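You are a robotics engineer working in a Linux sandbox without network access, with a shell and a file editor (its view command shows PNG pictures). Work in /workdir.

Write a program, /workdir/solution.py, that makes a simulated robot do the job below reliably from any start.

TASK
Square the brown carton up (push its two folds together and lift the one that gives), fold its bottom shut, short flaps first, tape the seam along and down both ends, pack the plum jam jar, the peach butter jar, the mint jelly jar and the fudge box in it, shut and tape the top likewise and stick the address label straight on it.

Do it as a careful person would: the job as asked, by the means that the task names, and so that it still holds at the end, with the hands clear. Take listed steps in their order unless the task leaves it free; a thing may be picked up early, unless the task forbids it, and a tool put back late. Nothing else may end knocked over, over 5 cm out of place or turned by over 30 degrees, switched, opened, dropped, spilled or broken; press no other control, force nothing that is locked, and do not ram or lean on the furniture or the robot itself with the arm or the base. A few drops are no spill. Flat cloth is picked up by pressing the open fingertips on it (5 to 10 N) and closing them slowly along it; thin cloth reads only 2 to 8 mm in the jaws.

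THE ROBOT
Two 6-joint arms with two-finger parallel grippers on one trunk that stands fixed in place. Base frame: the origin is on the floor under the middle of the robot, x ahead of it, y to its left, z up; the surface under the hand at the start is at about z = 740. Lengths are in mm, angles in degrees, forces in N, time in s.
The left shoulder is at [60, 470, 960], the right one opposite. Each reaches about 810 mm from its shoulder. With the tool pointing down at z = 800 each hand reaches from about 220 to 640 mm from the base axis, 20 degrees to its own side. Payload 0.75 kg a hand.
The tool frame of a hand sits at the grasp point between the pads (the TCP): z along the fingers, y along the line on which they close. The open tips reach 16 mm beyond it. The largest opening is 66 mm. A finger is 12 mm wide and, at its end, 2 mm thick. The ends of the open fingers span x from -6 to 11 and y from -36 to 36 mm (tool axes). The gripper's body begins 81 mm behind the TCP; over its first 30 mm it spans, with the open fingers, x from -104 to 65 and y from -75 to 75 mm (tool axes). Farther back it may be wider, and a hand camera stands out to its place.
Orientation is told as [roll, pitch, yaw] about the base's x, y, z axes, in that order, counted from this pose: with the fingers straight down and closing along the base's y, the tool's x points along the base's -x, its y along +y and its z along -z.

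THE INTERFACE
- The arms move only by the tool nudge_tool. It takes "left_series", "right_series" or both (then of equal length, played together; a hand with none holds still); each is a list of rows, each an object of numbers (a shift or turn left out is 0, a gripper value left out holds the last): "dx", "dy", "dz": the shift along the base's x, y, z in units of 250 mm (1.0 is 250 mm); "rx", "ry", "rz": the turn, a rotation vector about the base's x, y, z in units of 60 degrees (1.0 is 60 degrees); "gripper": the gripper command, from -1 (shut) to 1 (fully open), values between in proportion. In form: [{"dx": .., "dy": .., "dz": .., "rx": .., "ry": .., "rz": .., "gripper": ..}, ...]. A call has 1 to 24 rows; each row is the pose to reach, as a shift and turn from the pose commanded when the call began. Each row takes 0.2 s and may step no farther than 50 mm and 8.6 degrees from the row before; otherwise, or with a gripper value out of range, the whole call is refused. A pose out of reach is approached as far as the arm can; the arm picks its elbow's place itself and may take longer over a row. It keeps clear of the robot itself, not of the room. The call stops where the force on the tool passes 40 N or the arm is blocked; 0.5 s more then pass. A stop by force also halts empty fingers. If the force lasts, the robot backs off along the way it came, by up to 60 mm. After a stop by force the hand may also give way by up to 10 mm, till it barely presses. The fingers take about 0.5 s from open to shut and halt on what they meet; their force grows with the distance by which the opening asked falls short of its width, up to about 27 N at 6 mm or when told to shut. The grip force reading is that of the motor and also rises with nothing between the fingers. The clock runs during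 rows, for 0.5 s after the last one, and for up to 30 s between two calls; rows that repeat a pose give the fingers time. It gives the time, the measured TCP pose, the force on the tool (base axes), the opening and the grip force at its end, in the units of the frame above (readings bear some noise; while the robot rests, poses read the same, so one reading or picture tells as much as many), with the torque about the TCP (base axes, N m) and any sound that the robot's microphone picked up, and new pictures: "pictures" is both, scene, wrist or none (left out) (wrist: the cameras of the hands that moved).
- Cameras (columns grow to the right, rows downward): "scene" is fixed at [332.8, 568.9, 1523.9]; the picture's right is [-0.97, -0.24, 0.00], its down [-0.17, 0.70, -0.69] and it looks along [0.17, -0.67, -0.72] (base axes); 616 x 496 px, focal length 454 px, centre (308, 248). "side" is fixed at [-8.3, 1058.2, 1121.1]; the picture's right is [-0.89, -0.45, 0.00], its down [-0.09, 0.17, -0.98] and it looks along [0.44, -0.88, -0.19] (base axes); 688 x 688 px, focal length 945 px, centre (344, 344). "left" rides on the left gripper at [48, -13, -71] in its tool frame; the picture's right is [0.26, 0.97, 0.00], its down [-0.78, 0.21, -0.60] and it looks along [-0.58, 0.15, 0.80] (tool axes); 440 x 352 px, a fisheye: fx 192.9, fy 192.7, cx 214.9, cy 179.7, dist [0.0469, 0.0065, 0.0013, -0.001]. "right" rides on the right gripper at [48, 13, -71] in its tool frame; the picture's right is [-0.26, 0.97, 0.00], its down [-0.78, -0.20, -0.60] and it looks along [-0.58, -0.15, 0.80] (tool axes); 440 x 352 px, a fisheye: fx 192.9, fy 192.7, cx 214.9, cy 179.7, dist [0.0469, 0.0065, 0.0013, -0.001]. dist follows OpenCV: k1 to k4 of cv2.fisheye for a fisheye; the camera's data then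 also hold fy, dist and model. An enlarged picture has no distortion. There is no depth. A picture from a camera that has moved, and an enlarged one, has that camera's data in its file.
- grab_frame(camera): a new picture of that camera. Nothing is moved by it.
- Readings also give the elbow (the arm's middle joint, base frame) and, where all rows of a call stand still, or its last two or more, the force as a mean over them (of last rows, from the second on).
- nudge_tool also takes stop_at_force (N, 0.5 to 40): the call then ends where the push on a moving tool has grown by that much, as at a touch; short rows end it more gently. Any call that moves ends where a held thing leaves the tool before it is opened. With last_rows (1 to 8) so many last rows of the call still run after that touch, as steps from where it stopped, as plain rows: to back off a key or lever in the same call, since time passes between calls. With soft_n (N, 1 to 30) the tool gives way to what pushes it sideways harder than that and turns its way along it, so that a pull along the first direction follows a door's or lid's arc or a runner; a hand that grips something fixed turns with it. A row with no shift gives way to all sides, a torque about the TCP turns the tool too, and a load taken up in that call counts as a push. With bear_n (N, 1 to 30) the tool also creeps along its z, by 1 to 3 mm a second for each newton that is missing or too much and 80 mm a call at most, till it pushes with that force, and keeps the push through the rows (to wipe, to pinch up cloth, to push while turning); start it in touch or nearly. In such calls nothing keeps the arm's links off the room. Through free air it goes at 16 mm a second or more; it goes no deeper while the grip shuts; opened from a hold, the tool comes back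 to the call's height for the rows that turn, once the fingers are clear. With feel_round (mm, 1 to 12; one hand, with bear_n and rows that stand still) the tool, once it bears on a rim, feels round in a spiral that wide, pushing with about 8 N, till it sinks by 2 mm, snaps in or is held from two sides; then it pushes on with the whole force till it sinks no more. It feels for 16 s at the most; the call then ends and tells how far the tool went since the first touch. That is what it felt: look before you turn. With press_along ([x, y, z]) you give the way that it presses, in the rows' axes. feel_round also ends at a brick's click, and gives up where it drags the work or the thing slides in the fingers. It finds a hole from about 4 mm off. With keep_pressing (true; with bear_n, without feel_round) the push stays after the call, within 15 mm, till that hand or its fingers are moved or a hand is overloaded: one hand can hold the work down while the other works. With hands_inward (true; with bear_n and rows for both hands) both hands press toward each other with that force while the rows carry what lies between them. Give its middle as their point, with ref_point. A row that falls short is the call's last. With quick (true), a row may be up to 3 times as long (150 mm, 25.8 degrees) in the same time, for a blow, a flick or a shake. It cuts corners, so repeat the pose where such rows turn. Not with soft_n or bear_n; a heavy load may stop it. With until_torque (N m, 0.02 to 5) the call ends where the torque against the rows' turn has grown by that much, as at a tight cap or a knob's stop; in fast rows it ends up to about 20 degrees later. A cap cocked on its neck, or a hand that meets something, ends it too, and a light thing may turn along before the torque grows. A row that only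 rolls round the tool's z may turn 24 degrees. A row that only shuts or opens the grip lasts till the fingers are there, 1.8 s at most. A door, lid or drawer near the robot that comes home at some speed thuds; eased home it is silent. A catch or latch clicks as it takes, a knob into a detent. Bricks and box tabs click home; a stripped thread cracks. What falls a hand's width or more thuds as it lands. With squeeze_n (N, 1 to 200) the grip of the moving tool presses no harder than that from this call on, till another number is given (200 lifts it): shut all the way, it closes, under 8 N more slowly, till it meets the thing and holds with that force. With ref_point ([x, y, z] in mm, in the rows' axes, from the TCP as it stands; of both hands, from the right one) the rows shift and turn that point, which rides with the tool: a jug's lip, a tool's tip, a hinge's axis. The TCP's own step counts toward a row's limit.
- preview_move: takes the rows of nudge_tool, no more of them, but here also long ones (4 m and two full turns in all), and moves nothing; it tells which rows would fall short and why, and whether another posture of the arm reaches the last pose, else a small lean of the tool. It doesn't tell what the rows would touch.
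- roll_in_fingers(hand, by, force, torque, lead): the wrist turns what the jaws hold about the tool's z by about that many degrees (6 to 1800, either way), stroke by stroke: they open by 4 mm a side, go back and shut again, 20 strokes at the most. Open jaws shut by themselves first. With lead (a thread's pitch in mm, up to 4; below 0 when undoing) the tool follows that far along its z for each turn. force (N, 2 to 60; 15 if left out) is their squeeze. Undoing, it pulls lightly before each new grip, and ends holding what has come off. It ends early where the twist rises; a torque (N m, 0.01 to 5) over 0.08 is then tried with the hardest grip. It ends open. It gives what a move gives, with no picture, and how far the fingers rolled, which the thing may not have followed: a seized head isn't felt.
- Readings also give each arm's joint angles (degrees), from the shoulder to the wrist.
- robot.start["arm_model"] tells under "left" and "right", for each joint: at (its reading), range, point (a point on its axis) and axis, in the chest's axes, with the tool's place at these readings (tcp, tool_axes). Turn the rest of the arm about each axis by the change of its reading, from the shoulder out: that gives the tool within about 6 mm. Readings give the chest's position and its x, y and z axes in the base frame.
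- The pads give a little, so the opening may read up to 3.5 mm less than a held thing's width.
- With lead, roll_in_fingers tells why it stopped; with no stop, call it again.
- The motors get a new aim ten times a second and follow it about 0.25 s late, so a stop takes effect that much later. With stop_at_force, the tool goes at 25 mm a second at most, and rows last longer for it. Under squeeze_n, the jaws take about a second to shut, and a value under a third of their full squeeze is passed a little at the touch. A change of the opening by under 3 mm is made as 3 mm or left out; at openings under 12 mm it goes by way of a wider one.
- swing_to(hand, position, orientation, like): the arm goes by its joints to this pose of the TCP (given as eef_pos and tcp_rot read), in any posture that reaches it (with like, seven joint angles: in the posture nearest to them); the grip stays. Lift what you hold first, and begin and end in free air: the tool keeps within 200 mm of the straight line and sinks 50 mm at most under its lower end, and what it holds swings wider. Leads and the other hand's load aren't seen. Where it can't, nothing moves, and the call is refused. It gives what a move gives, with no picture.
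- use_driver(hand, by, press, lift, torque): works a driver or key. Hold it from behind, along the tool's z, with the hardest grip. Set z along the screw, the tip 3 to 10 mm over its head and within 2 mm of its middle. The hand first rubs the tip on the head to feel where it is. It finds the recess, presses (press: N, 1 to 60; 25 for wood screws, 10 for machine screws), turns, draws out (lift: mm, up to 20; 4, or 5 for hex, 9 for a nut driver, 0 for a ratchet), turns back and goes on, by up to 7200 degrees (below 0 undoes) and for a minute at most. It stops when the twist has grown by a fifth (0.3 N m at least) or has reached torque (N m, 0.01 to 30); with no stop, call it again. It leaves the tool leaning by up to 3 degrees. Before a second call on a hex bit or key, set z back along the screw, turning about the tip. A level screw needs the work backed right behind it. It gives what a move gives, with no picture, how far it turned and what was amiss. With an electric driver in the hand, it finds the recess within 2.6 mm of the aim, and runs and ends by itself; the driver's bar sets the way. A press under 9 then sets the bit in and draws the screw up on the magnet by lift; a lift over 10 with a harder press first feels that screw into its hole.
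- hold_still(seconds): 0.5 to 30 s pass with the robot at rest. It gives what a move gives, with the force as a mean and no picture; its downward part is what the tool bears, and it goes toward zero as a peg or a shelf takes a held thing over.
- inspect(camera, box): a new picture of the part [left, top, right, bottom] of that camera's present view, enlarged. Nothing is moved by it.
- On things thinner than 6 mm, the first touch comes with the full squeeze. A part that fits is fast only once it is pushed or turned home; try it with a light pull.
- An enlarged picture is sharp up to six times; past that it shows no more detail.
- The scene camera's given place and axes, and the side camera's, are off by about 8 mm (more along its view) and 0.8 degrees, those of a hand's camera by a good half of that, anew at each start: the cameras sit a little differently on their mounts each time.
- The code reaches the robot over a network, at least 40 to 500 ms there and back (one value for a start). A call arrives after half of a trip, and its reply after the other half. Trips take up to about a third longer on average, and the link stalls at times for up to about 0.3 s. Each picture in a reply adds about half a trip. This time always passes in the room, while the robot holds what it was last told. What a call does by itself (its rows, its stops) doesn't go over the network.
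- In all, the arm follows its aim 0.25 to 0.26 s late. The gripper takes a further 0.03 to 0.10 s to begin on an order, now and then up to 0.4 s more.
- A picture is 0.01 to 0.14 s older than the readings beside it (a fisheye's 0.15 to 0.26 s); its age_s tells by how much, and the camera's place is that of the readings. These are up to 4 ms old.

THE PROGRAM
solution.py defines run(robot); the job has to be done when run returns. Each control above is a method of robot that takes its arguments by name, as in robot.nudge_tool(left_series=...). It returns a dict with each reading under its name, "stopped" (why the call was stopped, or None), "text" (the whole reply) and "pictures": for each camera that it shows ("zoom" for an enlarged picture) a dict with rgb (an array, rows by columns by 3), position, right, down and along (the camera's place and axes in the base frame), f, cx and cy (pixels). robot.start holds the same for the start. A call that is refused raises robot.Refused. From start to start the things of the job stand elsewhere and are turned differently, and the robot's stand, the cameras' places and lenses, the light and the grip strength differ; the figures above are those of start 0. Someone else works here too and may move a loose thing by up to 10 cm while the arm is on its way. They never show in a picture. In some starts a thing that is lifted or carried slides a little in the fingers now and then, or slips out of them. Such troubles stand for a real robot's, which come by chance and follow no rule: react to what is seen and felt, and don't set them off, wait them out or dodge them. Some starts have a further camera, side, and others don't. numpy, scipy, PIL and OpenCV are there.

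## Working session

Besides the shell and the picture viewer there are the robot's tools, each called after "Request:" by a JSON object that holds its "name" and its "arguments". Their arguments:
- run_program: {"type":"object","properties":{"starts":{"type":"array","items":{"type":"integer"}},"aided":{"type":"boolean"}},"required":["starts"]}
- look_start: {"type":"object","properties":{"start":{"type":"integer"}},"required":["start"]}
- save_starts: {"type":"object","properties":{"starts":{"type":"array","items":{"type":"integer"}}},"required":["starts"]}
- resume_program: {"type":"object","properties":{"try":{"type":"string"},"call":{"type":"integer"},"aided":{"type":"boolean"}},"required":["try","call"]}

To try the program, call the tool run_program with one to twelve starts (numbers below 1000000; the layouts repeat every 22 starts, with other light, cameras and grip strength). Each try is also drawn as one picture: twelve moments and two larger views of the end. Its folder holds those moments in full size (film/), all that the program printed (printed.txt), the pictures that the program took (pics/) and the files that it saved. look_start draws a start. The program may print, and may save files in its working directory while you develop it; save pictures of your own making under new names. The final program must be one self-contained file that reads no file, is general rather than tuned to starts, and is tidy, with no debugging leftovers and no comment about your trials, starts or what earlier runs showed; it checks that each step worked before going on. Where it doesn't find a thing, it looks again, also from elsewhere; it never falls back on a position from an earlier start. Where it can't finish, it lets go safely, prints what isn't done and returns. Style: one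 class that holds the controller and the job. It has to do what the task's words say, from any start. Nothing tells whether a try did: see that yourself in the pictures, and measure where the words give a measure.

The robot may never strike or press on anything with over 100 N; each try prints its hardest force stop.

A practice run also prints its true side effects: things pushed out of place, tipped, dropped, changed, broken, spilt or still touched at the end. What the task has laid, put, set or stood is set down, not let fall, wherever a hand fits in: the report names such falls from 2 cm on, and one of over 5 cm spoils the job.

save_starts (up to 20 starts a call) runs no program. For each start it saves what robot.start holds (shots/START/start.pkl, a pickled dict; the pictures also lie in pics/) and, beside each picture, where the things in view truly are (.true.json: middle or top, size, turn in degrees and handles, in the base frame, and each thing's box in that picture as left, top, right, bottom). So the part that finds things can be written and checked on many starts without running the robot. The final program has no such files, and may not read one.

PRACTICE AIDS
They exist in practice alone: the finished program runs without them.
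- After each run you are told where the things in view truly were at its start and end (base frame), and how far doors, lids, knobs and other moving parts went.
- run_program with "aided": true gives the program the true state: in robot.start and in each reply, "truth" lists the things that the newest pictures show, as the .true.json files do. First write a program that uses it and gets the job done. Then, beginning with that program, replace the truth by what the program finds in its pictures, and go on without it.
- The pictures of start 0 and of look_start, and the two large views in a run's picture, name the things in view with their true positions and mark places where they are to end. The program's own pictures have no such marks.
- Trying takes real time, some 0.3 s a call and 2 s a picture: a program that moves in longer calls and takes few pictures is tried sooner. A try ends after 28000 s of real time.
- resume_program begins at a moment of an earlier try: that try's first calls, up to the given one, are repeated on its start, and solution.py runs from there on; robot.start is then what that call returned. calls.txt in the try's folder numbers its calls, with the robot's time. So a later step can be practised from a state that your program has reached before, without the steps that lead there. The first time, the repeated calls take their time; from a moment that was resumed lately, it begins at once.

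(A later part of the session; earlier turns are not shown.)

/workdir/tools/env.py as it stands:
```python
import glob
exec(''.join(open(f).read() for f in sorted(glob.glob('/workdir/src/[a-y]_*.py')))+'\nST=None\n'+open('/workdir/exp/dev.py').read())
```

```bash
cd /workdir && grep -v "^\[" runs/129_start238/log.txt | cut -c1-170 | head -90
```

```text
== plum 609
! carton upright [408.8 -44.3 -23.8 -0.4] [ 4. -4. -1. 5.] 0.82
err [1.3 0.5] -0.1 true [-1. 1. -0. 0. 0.]
! place 43 34 [400. -35. 840.]
! seen plum jam jar 0.73 [ 1. -1. 0.] 0
err [ 0.3 -1.2]
! seen plum jam jar 0.21 [-11. 0. 0.] 0
! searched plum jam jar 0.72 [-32. 56. 0.] 0
err [ 0.6 -2.1]
! place 128 66 [400. 25. 840.]
slid [400. 25. 840.] | l e[ 0 -2 -2] F[ 4 -5 1] o2 | r e[0 1 6] F[0 0 0] o66
! carton upright [400.5 22.5 -25.9 -0.6] [ 2. 1. -2. 4.] 0.86
err [ 1.5 -0.6] -0.3 true [-1. 0. -0. 0. 0.]
! place 65 66 [400. 25. 840.]
! seen plum jam jar 0.72 [-1. -1. 0.] 0
err [-0.4 -3.1]
! seen plum jam jar 0.61 [0. 0. 0.] 0
err [-0.4 -3.1]
picked plum jam jar 60.0 0 | l e[-3 2 2] F[ 2 -2 0] o66 | r e[ 1 -1 1] F[-5 -4 2] o51
! aside plum jam jar [ 600. -560. 740.]
down | l e[-4 2 2] F[ 1 -2 1] o66 | r e[ 1 -1 3] F[-2 0 5] o51
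! carton upright [400.7 23.3 -25.5 -0.5] [ 3. 0. -2. 4.] 0.84
err [1.4 0.2] 0.2 true [-1. 0. -0. 0. 0.]
! place 61 31 [400. -35. 840.]
slid [400. -35. 840.] | l e[-2 2 -1] F[ 2 -1 1] o66 | r e[ 2 0 -1] F[ 3 6 -1] o2
! carton upright [400.6 -31.3 -25.1 -0.1] [ 3. -3. 1. 4.] 0.84
err [3. 0.9] -0.4 true [-1. 0. -0. 0. 0.]
! place 33 31 [400. -35. 840.]
! seen plum jam jar 0.73 [ 0. 3. 66.] -15
err [-0.1 0.9]
! seen plum jam jar 0.63 [1. 0. 0.] 0
err [-0.1 0.9]
picked plum jam jar -30.0 0 | l e[0 1 2] F[ 1 -1 0] o66 | r e[ 0 -1 -1] F[-5 0 2] o51
in | l e[0 1 3] F[ 0 -1 -1] o66 | r e[ 4 -1 0] F[0 2 0] o51
down | l e[0 1 3] F[ 1 -1 1] o66 | r e[1 4 7] F[0 0 5] o51
! carton upright [406.5 -24.1 -23.4 -0.4] [ 3. -0. -2. 4.] 0.8
err [3.3 1. ] -0.7 true [-1. -1. -0. -0. 0.] plum[-65 43 -55]6
== peach 781
! place 36 30 [400. -35. 840.]
! seen peach butter jar 0.7 [-1. 2. 0.] 0
err [-1.3 2.3]
! seen peach butter jar 0.63 [0. 0. 0.] 0
err [-1.3 2.3]
picked peach butter jar -45.0 0 | l e[ 0 -1 1] F[-4 0 1] o51 | r e[-1 1 7] F[0 1 0] o66
in | l e[-1 -2 3] F[-6 6 -3] o51 | r e[-1 1 8] F[1 0 1] o66
down | l e[ 0 -3 12] F[0 2 6] o51 | r e[-1 0 9] F[ 1 1 -1] o66
! carton upright [406.1 -24.7 -23.2 -0.4] [ 2. 1. -1. 2.] 0.79
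err [3.2 0.3] -0.5 true [-1. -1. -0. -0. 0.] plum[-63 44 -57]4 peac[-57 -40 -57]4
== mint 833
! place 34 27 [400. -35. 840.]
! seen mint jelly jar 0.75 [-1. -2. 0.] 0
err [-0.3 -1.3]
! seen mint jelly jar 0.68 [-1. 0. 0.] 0
err [-0.3 -1.3]
picked mint jelly jar 30.0 0 | l e[-1 1 6] F[ 1 -1 1] o66 | r e[ 1 -1 0] F[-3 2 2] o51
in | l e[-1 1 8] F[ 1 -1 0] o66 | r e[-1 -1 -1] F[1 1 0] o51
down | l e[-2 1 8] F[ 2 -1 0] o66 | r e[-1 0 2] F[0 0 2] o51
! carton upright [406.8 -22.2 -22.8 -0.1] [ 2. 0. -1. 4.] 0.74
err [1.4 1.2] -0.1 true [-1. -1. -0. -0. 0.] plum[-63 42 -58]2 peac[-56 -40 -58]2 mint[ 60 36 -58]2
== fudge 884
! place 41 33 [400. -35. 840.]
! seen fudge box 0.88 [2. 0. 0.] 0.0
err [ 1.4 -0.4] 0
! seen fudge box 0.89 [-1. -1. 0.] 0.0
err [ 1.4 -0.4] 0
picked fudge box 35.5 0 | l e[0 0 1] F[0 0 0] o66 | r e[ 1 -1 -1] F[-4 -1 2] o44
in | l e[0 0 2] F[ 0 -1 -1] o66 | r e[3 0 6] F[0 1 0] o44
down | l e[0 0 2] F[0 0 0] o66 | r e[3 1 6] F[0 2 2] o44
! carton upright [406.8 -22. -22.8 0. ] [ 2. -0. 1. 3.] 0.73
err [1.3 1.3] -0.1 true [-1. -1. -0. -0. 0.] plum[-66 44 -59]1 peac[-57 -42 -59]1 mint[ 72 38 -59]2 fudg[ 2 27 -76]
== top 935
! tape -0.0
! place 8 0 [400. -35. 840.]
near | l e[ 0 -4 11] F[-7 3 12] o0 | r e[ 4 -2 4] F[-3 -7 3] o66
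far | l e[ 0 -4 11] F[-6 3 12] o0 | r e[1 1 8] F[-3 -5 5] o66
both | l e[ 1 0 -3] F[ 1 -4 -2] o0 | r e[1 2 6] F[-2 -4 5] o66
folded left | l e[ 6 -4 19] F[ 0 -1 14] o0 | r e[2 2 4] F[-1 -2 3] o66
folded right | l e[ 6 -4 18] F[ 0 0 15] o0 | r e[1 3 8] F[-1 -2 11] o0
hold | l e[ 7 -8 29] F[-2 2 16] o0 | r e[ 1 2 -1] F[ 4 3 -1] o50
! carton upright [405.7 -24.5 -22. -0.7] [94. 91. 10. 28.] 0.84
err [ 1.2 -1.4] 0.7 true [-1. 85. 90. 90. 90.] plum[-64 43 -60] peac[-56 -42 -60] mint[ 72 37 -60] fudg[ 2 26 -76]
! seen tape gun 0.58 [1.7 0. 0. ] -4.5
! seen tape gun 0.61 [-1.7 0. 0. ] 0.0
err [ 2. -0.3] 1
! grip [47. -0.6 -0.3] [ 0.8 -4.4 0.7] 0.88
! grip [36.1 0.1 0.6] [-0.4 -4.9 -0.2] 0.8
! begun 5
hold | l e[ 8 -5 28] F[-3 3 18] o0 | r e[ 1 -3 22] F[4 2 0] o22
! grip [37.5 -0.4 -0.7] [ 0.2 -3.5 1.6] 0.71
! taped 5 8
```

```bash
cd /workdir
timeout 500 python3 tools/dry.py 0 2 2>&1 | tail -5; ./mk Dev survey label; cat st lg
```

```text
0 gap 470 ('! MISHAP', Mishap('the plum jam jar came down on something')); Unfinished('mishap') {}
2 gap 518 ('! MISHAP', Mishap('the plum jam jar came down on something')); Unfinished('mishap') {}
#!/usr/bin/env python3
# usage: ./st run  -> one compact line per start
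import sys,glob,re
for d in sorted(glob.glob('/workdir/runs/%03d_start*'%int(sys.argv[1])),key=lambda d:int(d.split('start')[1])):
    s=int(d.split('start')[1]); o=[]; step=''
    try: L=open(d+'/log.txt').read().split('\n')
    except FileNotFoundError: print(s,'no log'); continue
    n={}
    for l in L:
        if l.startswith('== '): step=l.split()[1]; t=l.split()[-1]
        elif 'MISHAP' in l: o.append(step+':'+l[9:75])
        elif l.startswith('FAILED'): o.append(step+':'+l[:190])
        elif l.startswith('! blocked'): o.append(step+':blocked')
        elif 'thud' in l: o.append(step+':thud')
        elif 'out of reach' in l: o.append(step+':reach@'+l.split()[1].split(':')[0])
        elif l.startswith(('! taped','! stuck')): o.append(l[2:40] if 'taped' in l or float(l.split()[2])>.4 else '')
        elif l.startswith(('gave','creased','! searched','dragged')): k=l.strip('! ').split()[0]; n[k]=n.get(k,0)+1
    print(s,'L%d'%(s%22),step,t,' '.join('%s%d'%(k[:2],v) for k,v in n.items()),'|','; '.join(x for x in o if x))
#!/bin/bash
# usage: ./lg run start [from-step [width]]
f=/workdir/runs/$(printf %03d $1)_start$2/log.txt
sed -n "/^== ${3:-}/,\$p" $f | grep -v '^File\|^\^\|^~\|^self\.' | sed 's/\[ /[/g; s/brown carton//g' | cut -c1-${4:-170}
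```

```bash
cd /workdir && cat tools/dry.py
```

```text
# kinematic dry run of the whole job on a layout: ideal robot, ideal world
import sys,os; sys.path.insert(0,'/workdir/tools')
exec(open('/workdir/tools/env.py').read()); from summ import truth
os.chdir('/tmp')
class Dry(Dev):
    def is_bare(s,spot): return True
    def search(s,n,a,span=0): pass
    def balance_colours(s,v): pass
    def find_all(s,views):
        for n in ITEMS+(GUN,FEEDER,LABEL): x=s.truth[TN.get(n,n)]; s.things[n]=V(*x['centre']),x['yaw']
        s.things[CARTON]=carton_truth(s.truth,'flat',0); s.gun_home=s.gun_place=s.things[GUN]; return 1
    def opening(s,a): return 3
    def __init__(s,n):
        s.truth={}; s.fresh={}; s.saved=[]; s.cams={}
        for m in range(n%22,40,22): s.truth.update(truth(m))
        s.truth.setdefault('red tape gun',dict(centre=[439,s.truth[CARTON]['centre'][1]-345,769],yaw=6))
        if FEEDER not in s.truth: s.truth[FEEDER]=dict(centre=[420,s.truth[CARTON]['centre'][1]+298,777],yaw=-90)
        f=s.truth[FEEDER]; s.truth[LABEL]=dict(centre=V(*f['centre'][:2],815)+rz(f['yaw']+90)@V(-26,0,0),yaw=f['yaw'])
        s.reply={'stopped':None,'text':'','time':0}
        for a in SIGN: s.reply.update({a+'_joint angles':np.insert(TOUR[-1],2,0),a+'_opening':50,a+'_contact_force':[0]*3,a+'_wrist_torque':[0]*3})
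        r=s.reply; CartonPacker.__init__(s,type('R',(),dict(start=r,Refused=KeyError,hold_still=0))()); s.notes=[]; s.nflat=0; s.hits={}
    def where(s): return [f.name for f in traceback.extract_stack() if f.name not in('go','move','both','shift','grip','swing','swing_joints','where','check','roll','settle','lower','press_on_top','roll_on_wall','carry','carry_over','set_down','rise','let_go','tour')][-1]
    def check(s,a,q,extra=''):
        w=[]
        if joint_room(q)<2: w.append('limit%d'%np.argmin(np.minimum(q-JOINT_LOW,JOINT_HIGH-q)))
        if abs(q[4])<8: w.append('singular')
        if shoulder_load(q,s.payload[a])>13: w.append('load')
        p,R=forward(a,q); wr=p-R[:,2]*HAND
        if np.linalg.norm(wr-SHOULDER[a])>602: w.append('far')
        o=hand_outline(a,(p,R),30)
        if ((o[:,0]<190)&(o[:,2]<845)).any(): w.append('platform')
        if wr[0]<200 and wr[2]<925 and s.where()!='survey': w.append('body')
        if np.linalg.norm((wr-SHOULDER[a])[:2])<150 and s.where()!='survey': w.append('base')
        for n in (GUN,FEEDER)+ITEMS:
            if n in s.things and not (n==GUN and (s.payload[a]>.3 or 'gun' in s.where())) and not (n in ITEMS and s.where() in('pick','put_in','put_in_slot','set_aside','come_to','turn_box') and (n in s.packed or n==s.cur)) and not (n==FEEDER and s.where()=='take_label'):
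                c=s.clearance(o,[m for m in s.things if m!=n])
                if c<0: k=(s.where(),n[:5],[f.lineno for f in traceback.extract_stack() if f.name==s.where()][-1]); s.hits[k]=min(s.hits.get(k,0),round(c))
        for x in w:
            x='%s/%s:%s'%(s.where(),a[0],x)
            if x not in s.notes: s.notes.append(x)
    def setq(s,a,q): s.aim[a]=q; s.reply[a+'_joint angles']=np.insert(q,2,0)
    def move(s,speed=150.,turn=35.,hold=0,options=None,**paths):
        rows=CartonPacker.plan_rows(s,paths,max(speed,100),35)
        for r in rows:
            for a in paths: s.check(a,r[a][0]); s.setq(a,r[a][0])
        return True
    def swing_joints(s,a,q): s.check(a,q); s.setq(a,q); return True
    def go(s,a,*w,**k):
        if traceback.extract_stack()[-2].name=='swing': s.notes.append('via:'+s.where()[:9])
        return s.move(**{a:w},**k)
    def look(s,a): pass
    cur=None
    def pick(s,n): s.cur=n; return Dev.pick(s,n)
    def call(s,*a,**k): pass
    def locate(s,*a): s.nst=getattr(s,'nst',0)+1; return s.nst>1,V(0,0,0),0
    def recover(s): raise Unfinished('mishap')
    def calibrate(s,v): return 999
    def tips(s,a):
        s.nt=getattr(s,'nt',0)+1; return V(0,SIGN[a]*(175 if s.nt<3 else 170),0)
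    def span(s): return 155 if s.shape!='flat' else CartonPacker.span(s)
    def holds(s,a,n): return True
    def still_there(s,n,a): return True
    def measure_gun(s): s.gun_grip=V(40,0,-3),ry(0)@RG
    def trace(s,*t):
        if 'MISHAP' in t[0]: s.notes.append(str(t))
        if 0: s.notes.append(' '.join(str(x)[:24] for x in t))
        if t[0]=='picked' and t[3]: s.notes.append('awkward%d '%t[3]+t[1][:4])
        if t[0]=='turned' and s.shape in('upright','flat') : s.notes.append('turnbox')
    def give(s,a): return 15
    def laid(s): s.nl=getattr(s,'nl',0)+3; return s.nl
    def tape_seam(s): Dev.tape_seam(s); return True
    def tape_report(s,l): pass
    def crease(s): Dev.crease(s); s.ph=1
    def hold_seam(s): s.ph=2; Dev.hold_seam(s)
    def bend_over(s,b): Dev.bend_over(s,b); s.opened=1
    ph=0; opened=0
    def find_carton(s,*shapes,sides=SIGN):
        s.watch(sides,0); c,a=s.things[CARTON]; shape=s.shape if s.shape in shapes else shapes[0]
        if shape=='tube' and not s.opened: s.skew=88; return c,a
        s.shape=shape; s.skew=10*(shape=='tube')
        if shape=='flat':
            s.nflat+=1
            if s.nflat>1: c,a=s.next_stop(a)
        if shape=='lying': s.ph=0
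        s.bends=[(0,0,0,0),(0,0,90,90),(90,90,90,90)][s.ph]
        s.things[CARTON]=V(*c[:2],RIMS[shape]),a; return s.things[CARTON]
for n in map(int,sys.argv[1:] or range(22)):
    b=Dry(n)
    try:
        for f in b.steps(): b.achieve(*f[1:])
    except Unfinished as e: b.notes.append(repr(e))
    print(n,'gap %d'%(b.gap()[1]-b.gap()[0]),'; '.join(x for x in b.notes if not x.startswith(('via','stand_up/l:body','stand_up/r:body','tip_over/r:body'))),{k:v for k,v in b.hits.items() if k[0]!='widen_gap'})
```

```bash
cd /workdir && sed -i "s/    def give(s,a): return 15/    def give(s,a): return 0 if traceback.extract_stack()[-2].name in('carry','settle') else 15/" tools/dry.py && timeout 550 python3 tools/dry.py 0 2 2>&1 | tail -5; ./mk Dev survey label
```

```text
0 gap 415 awkward8 peac {}
2 gap 518 turnbox {}
```

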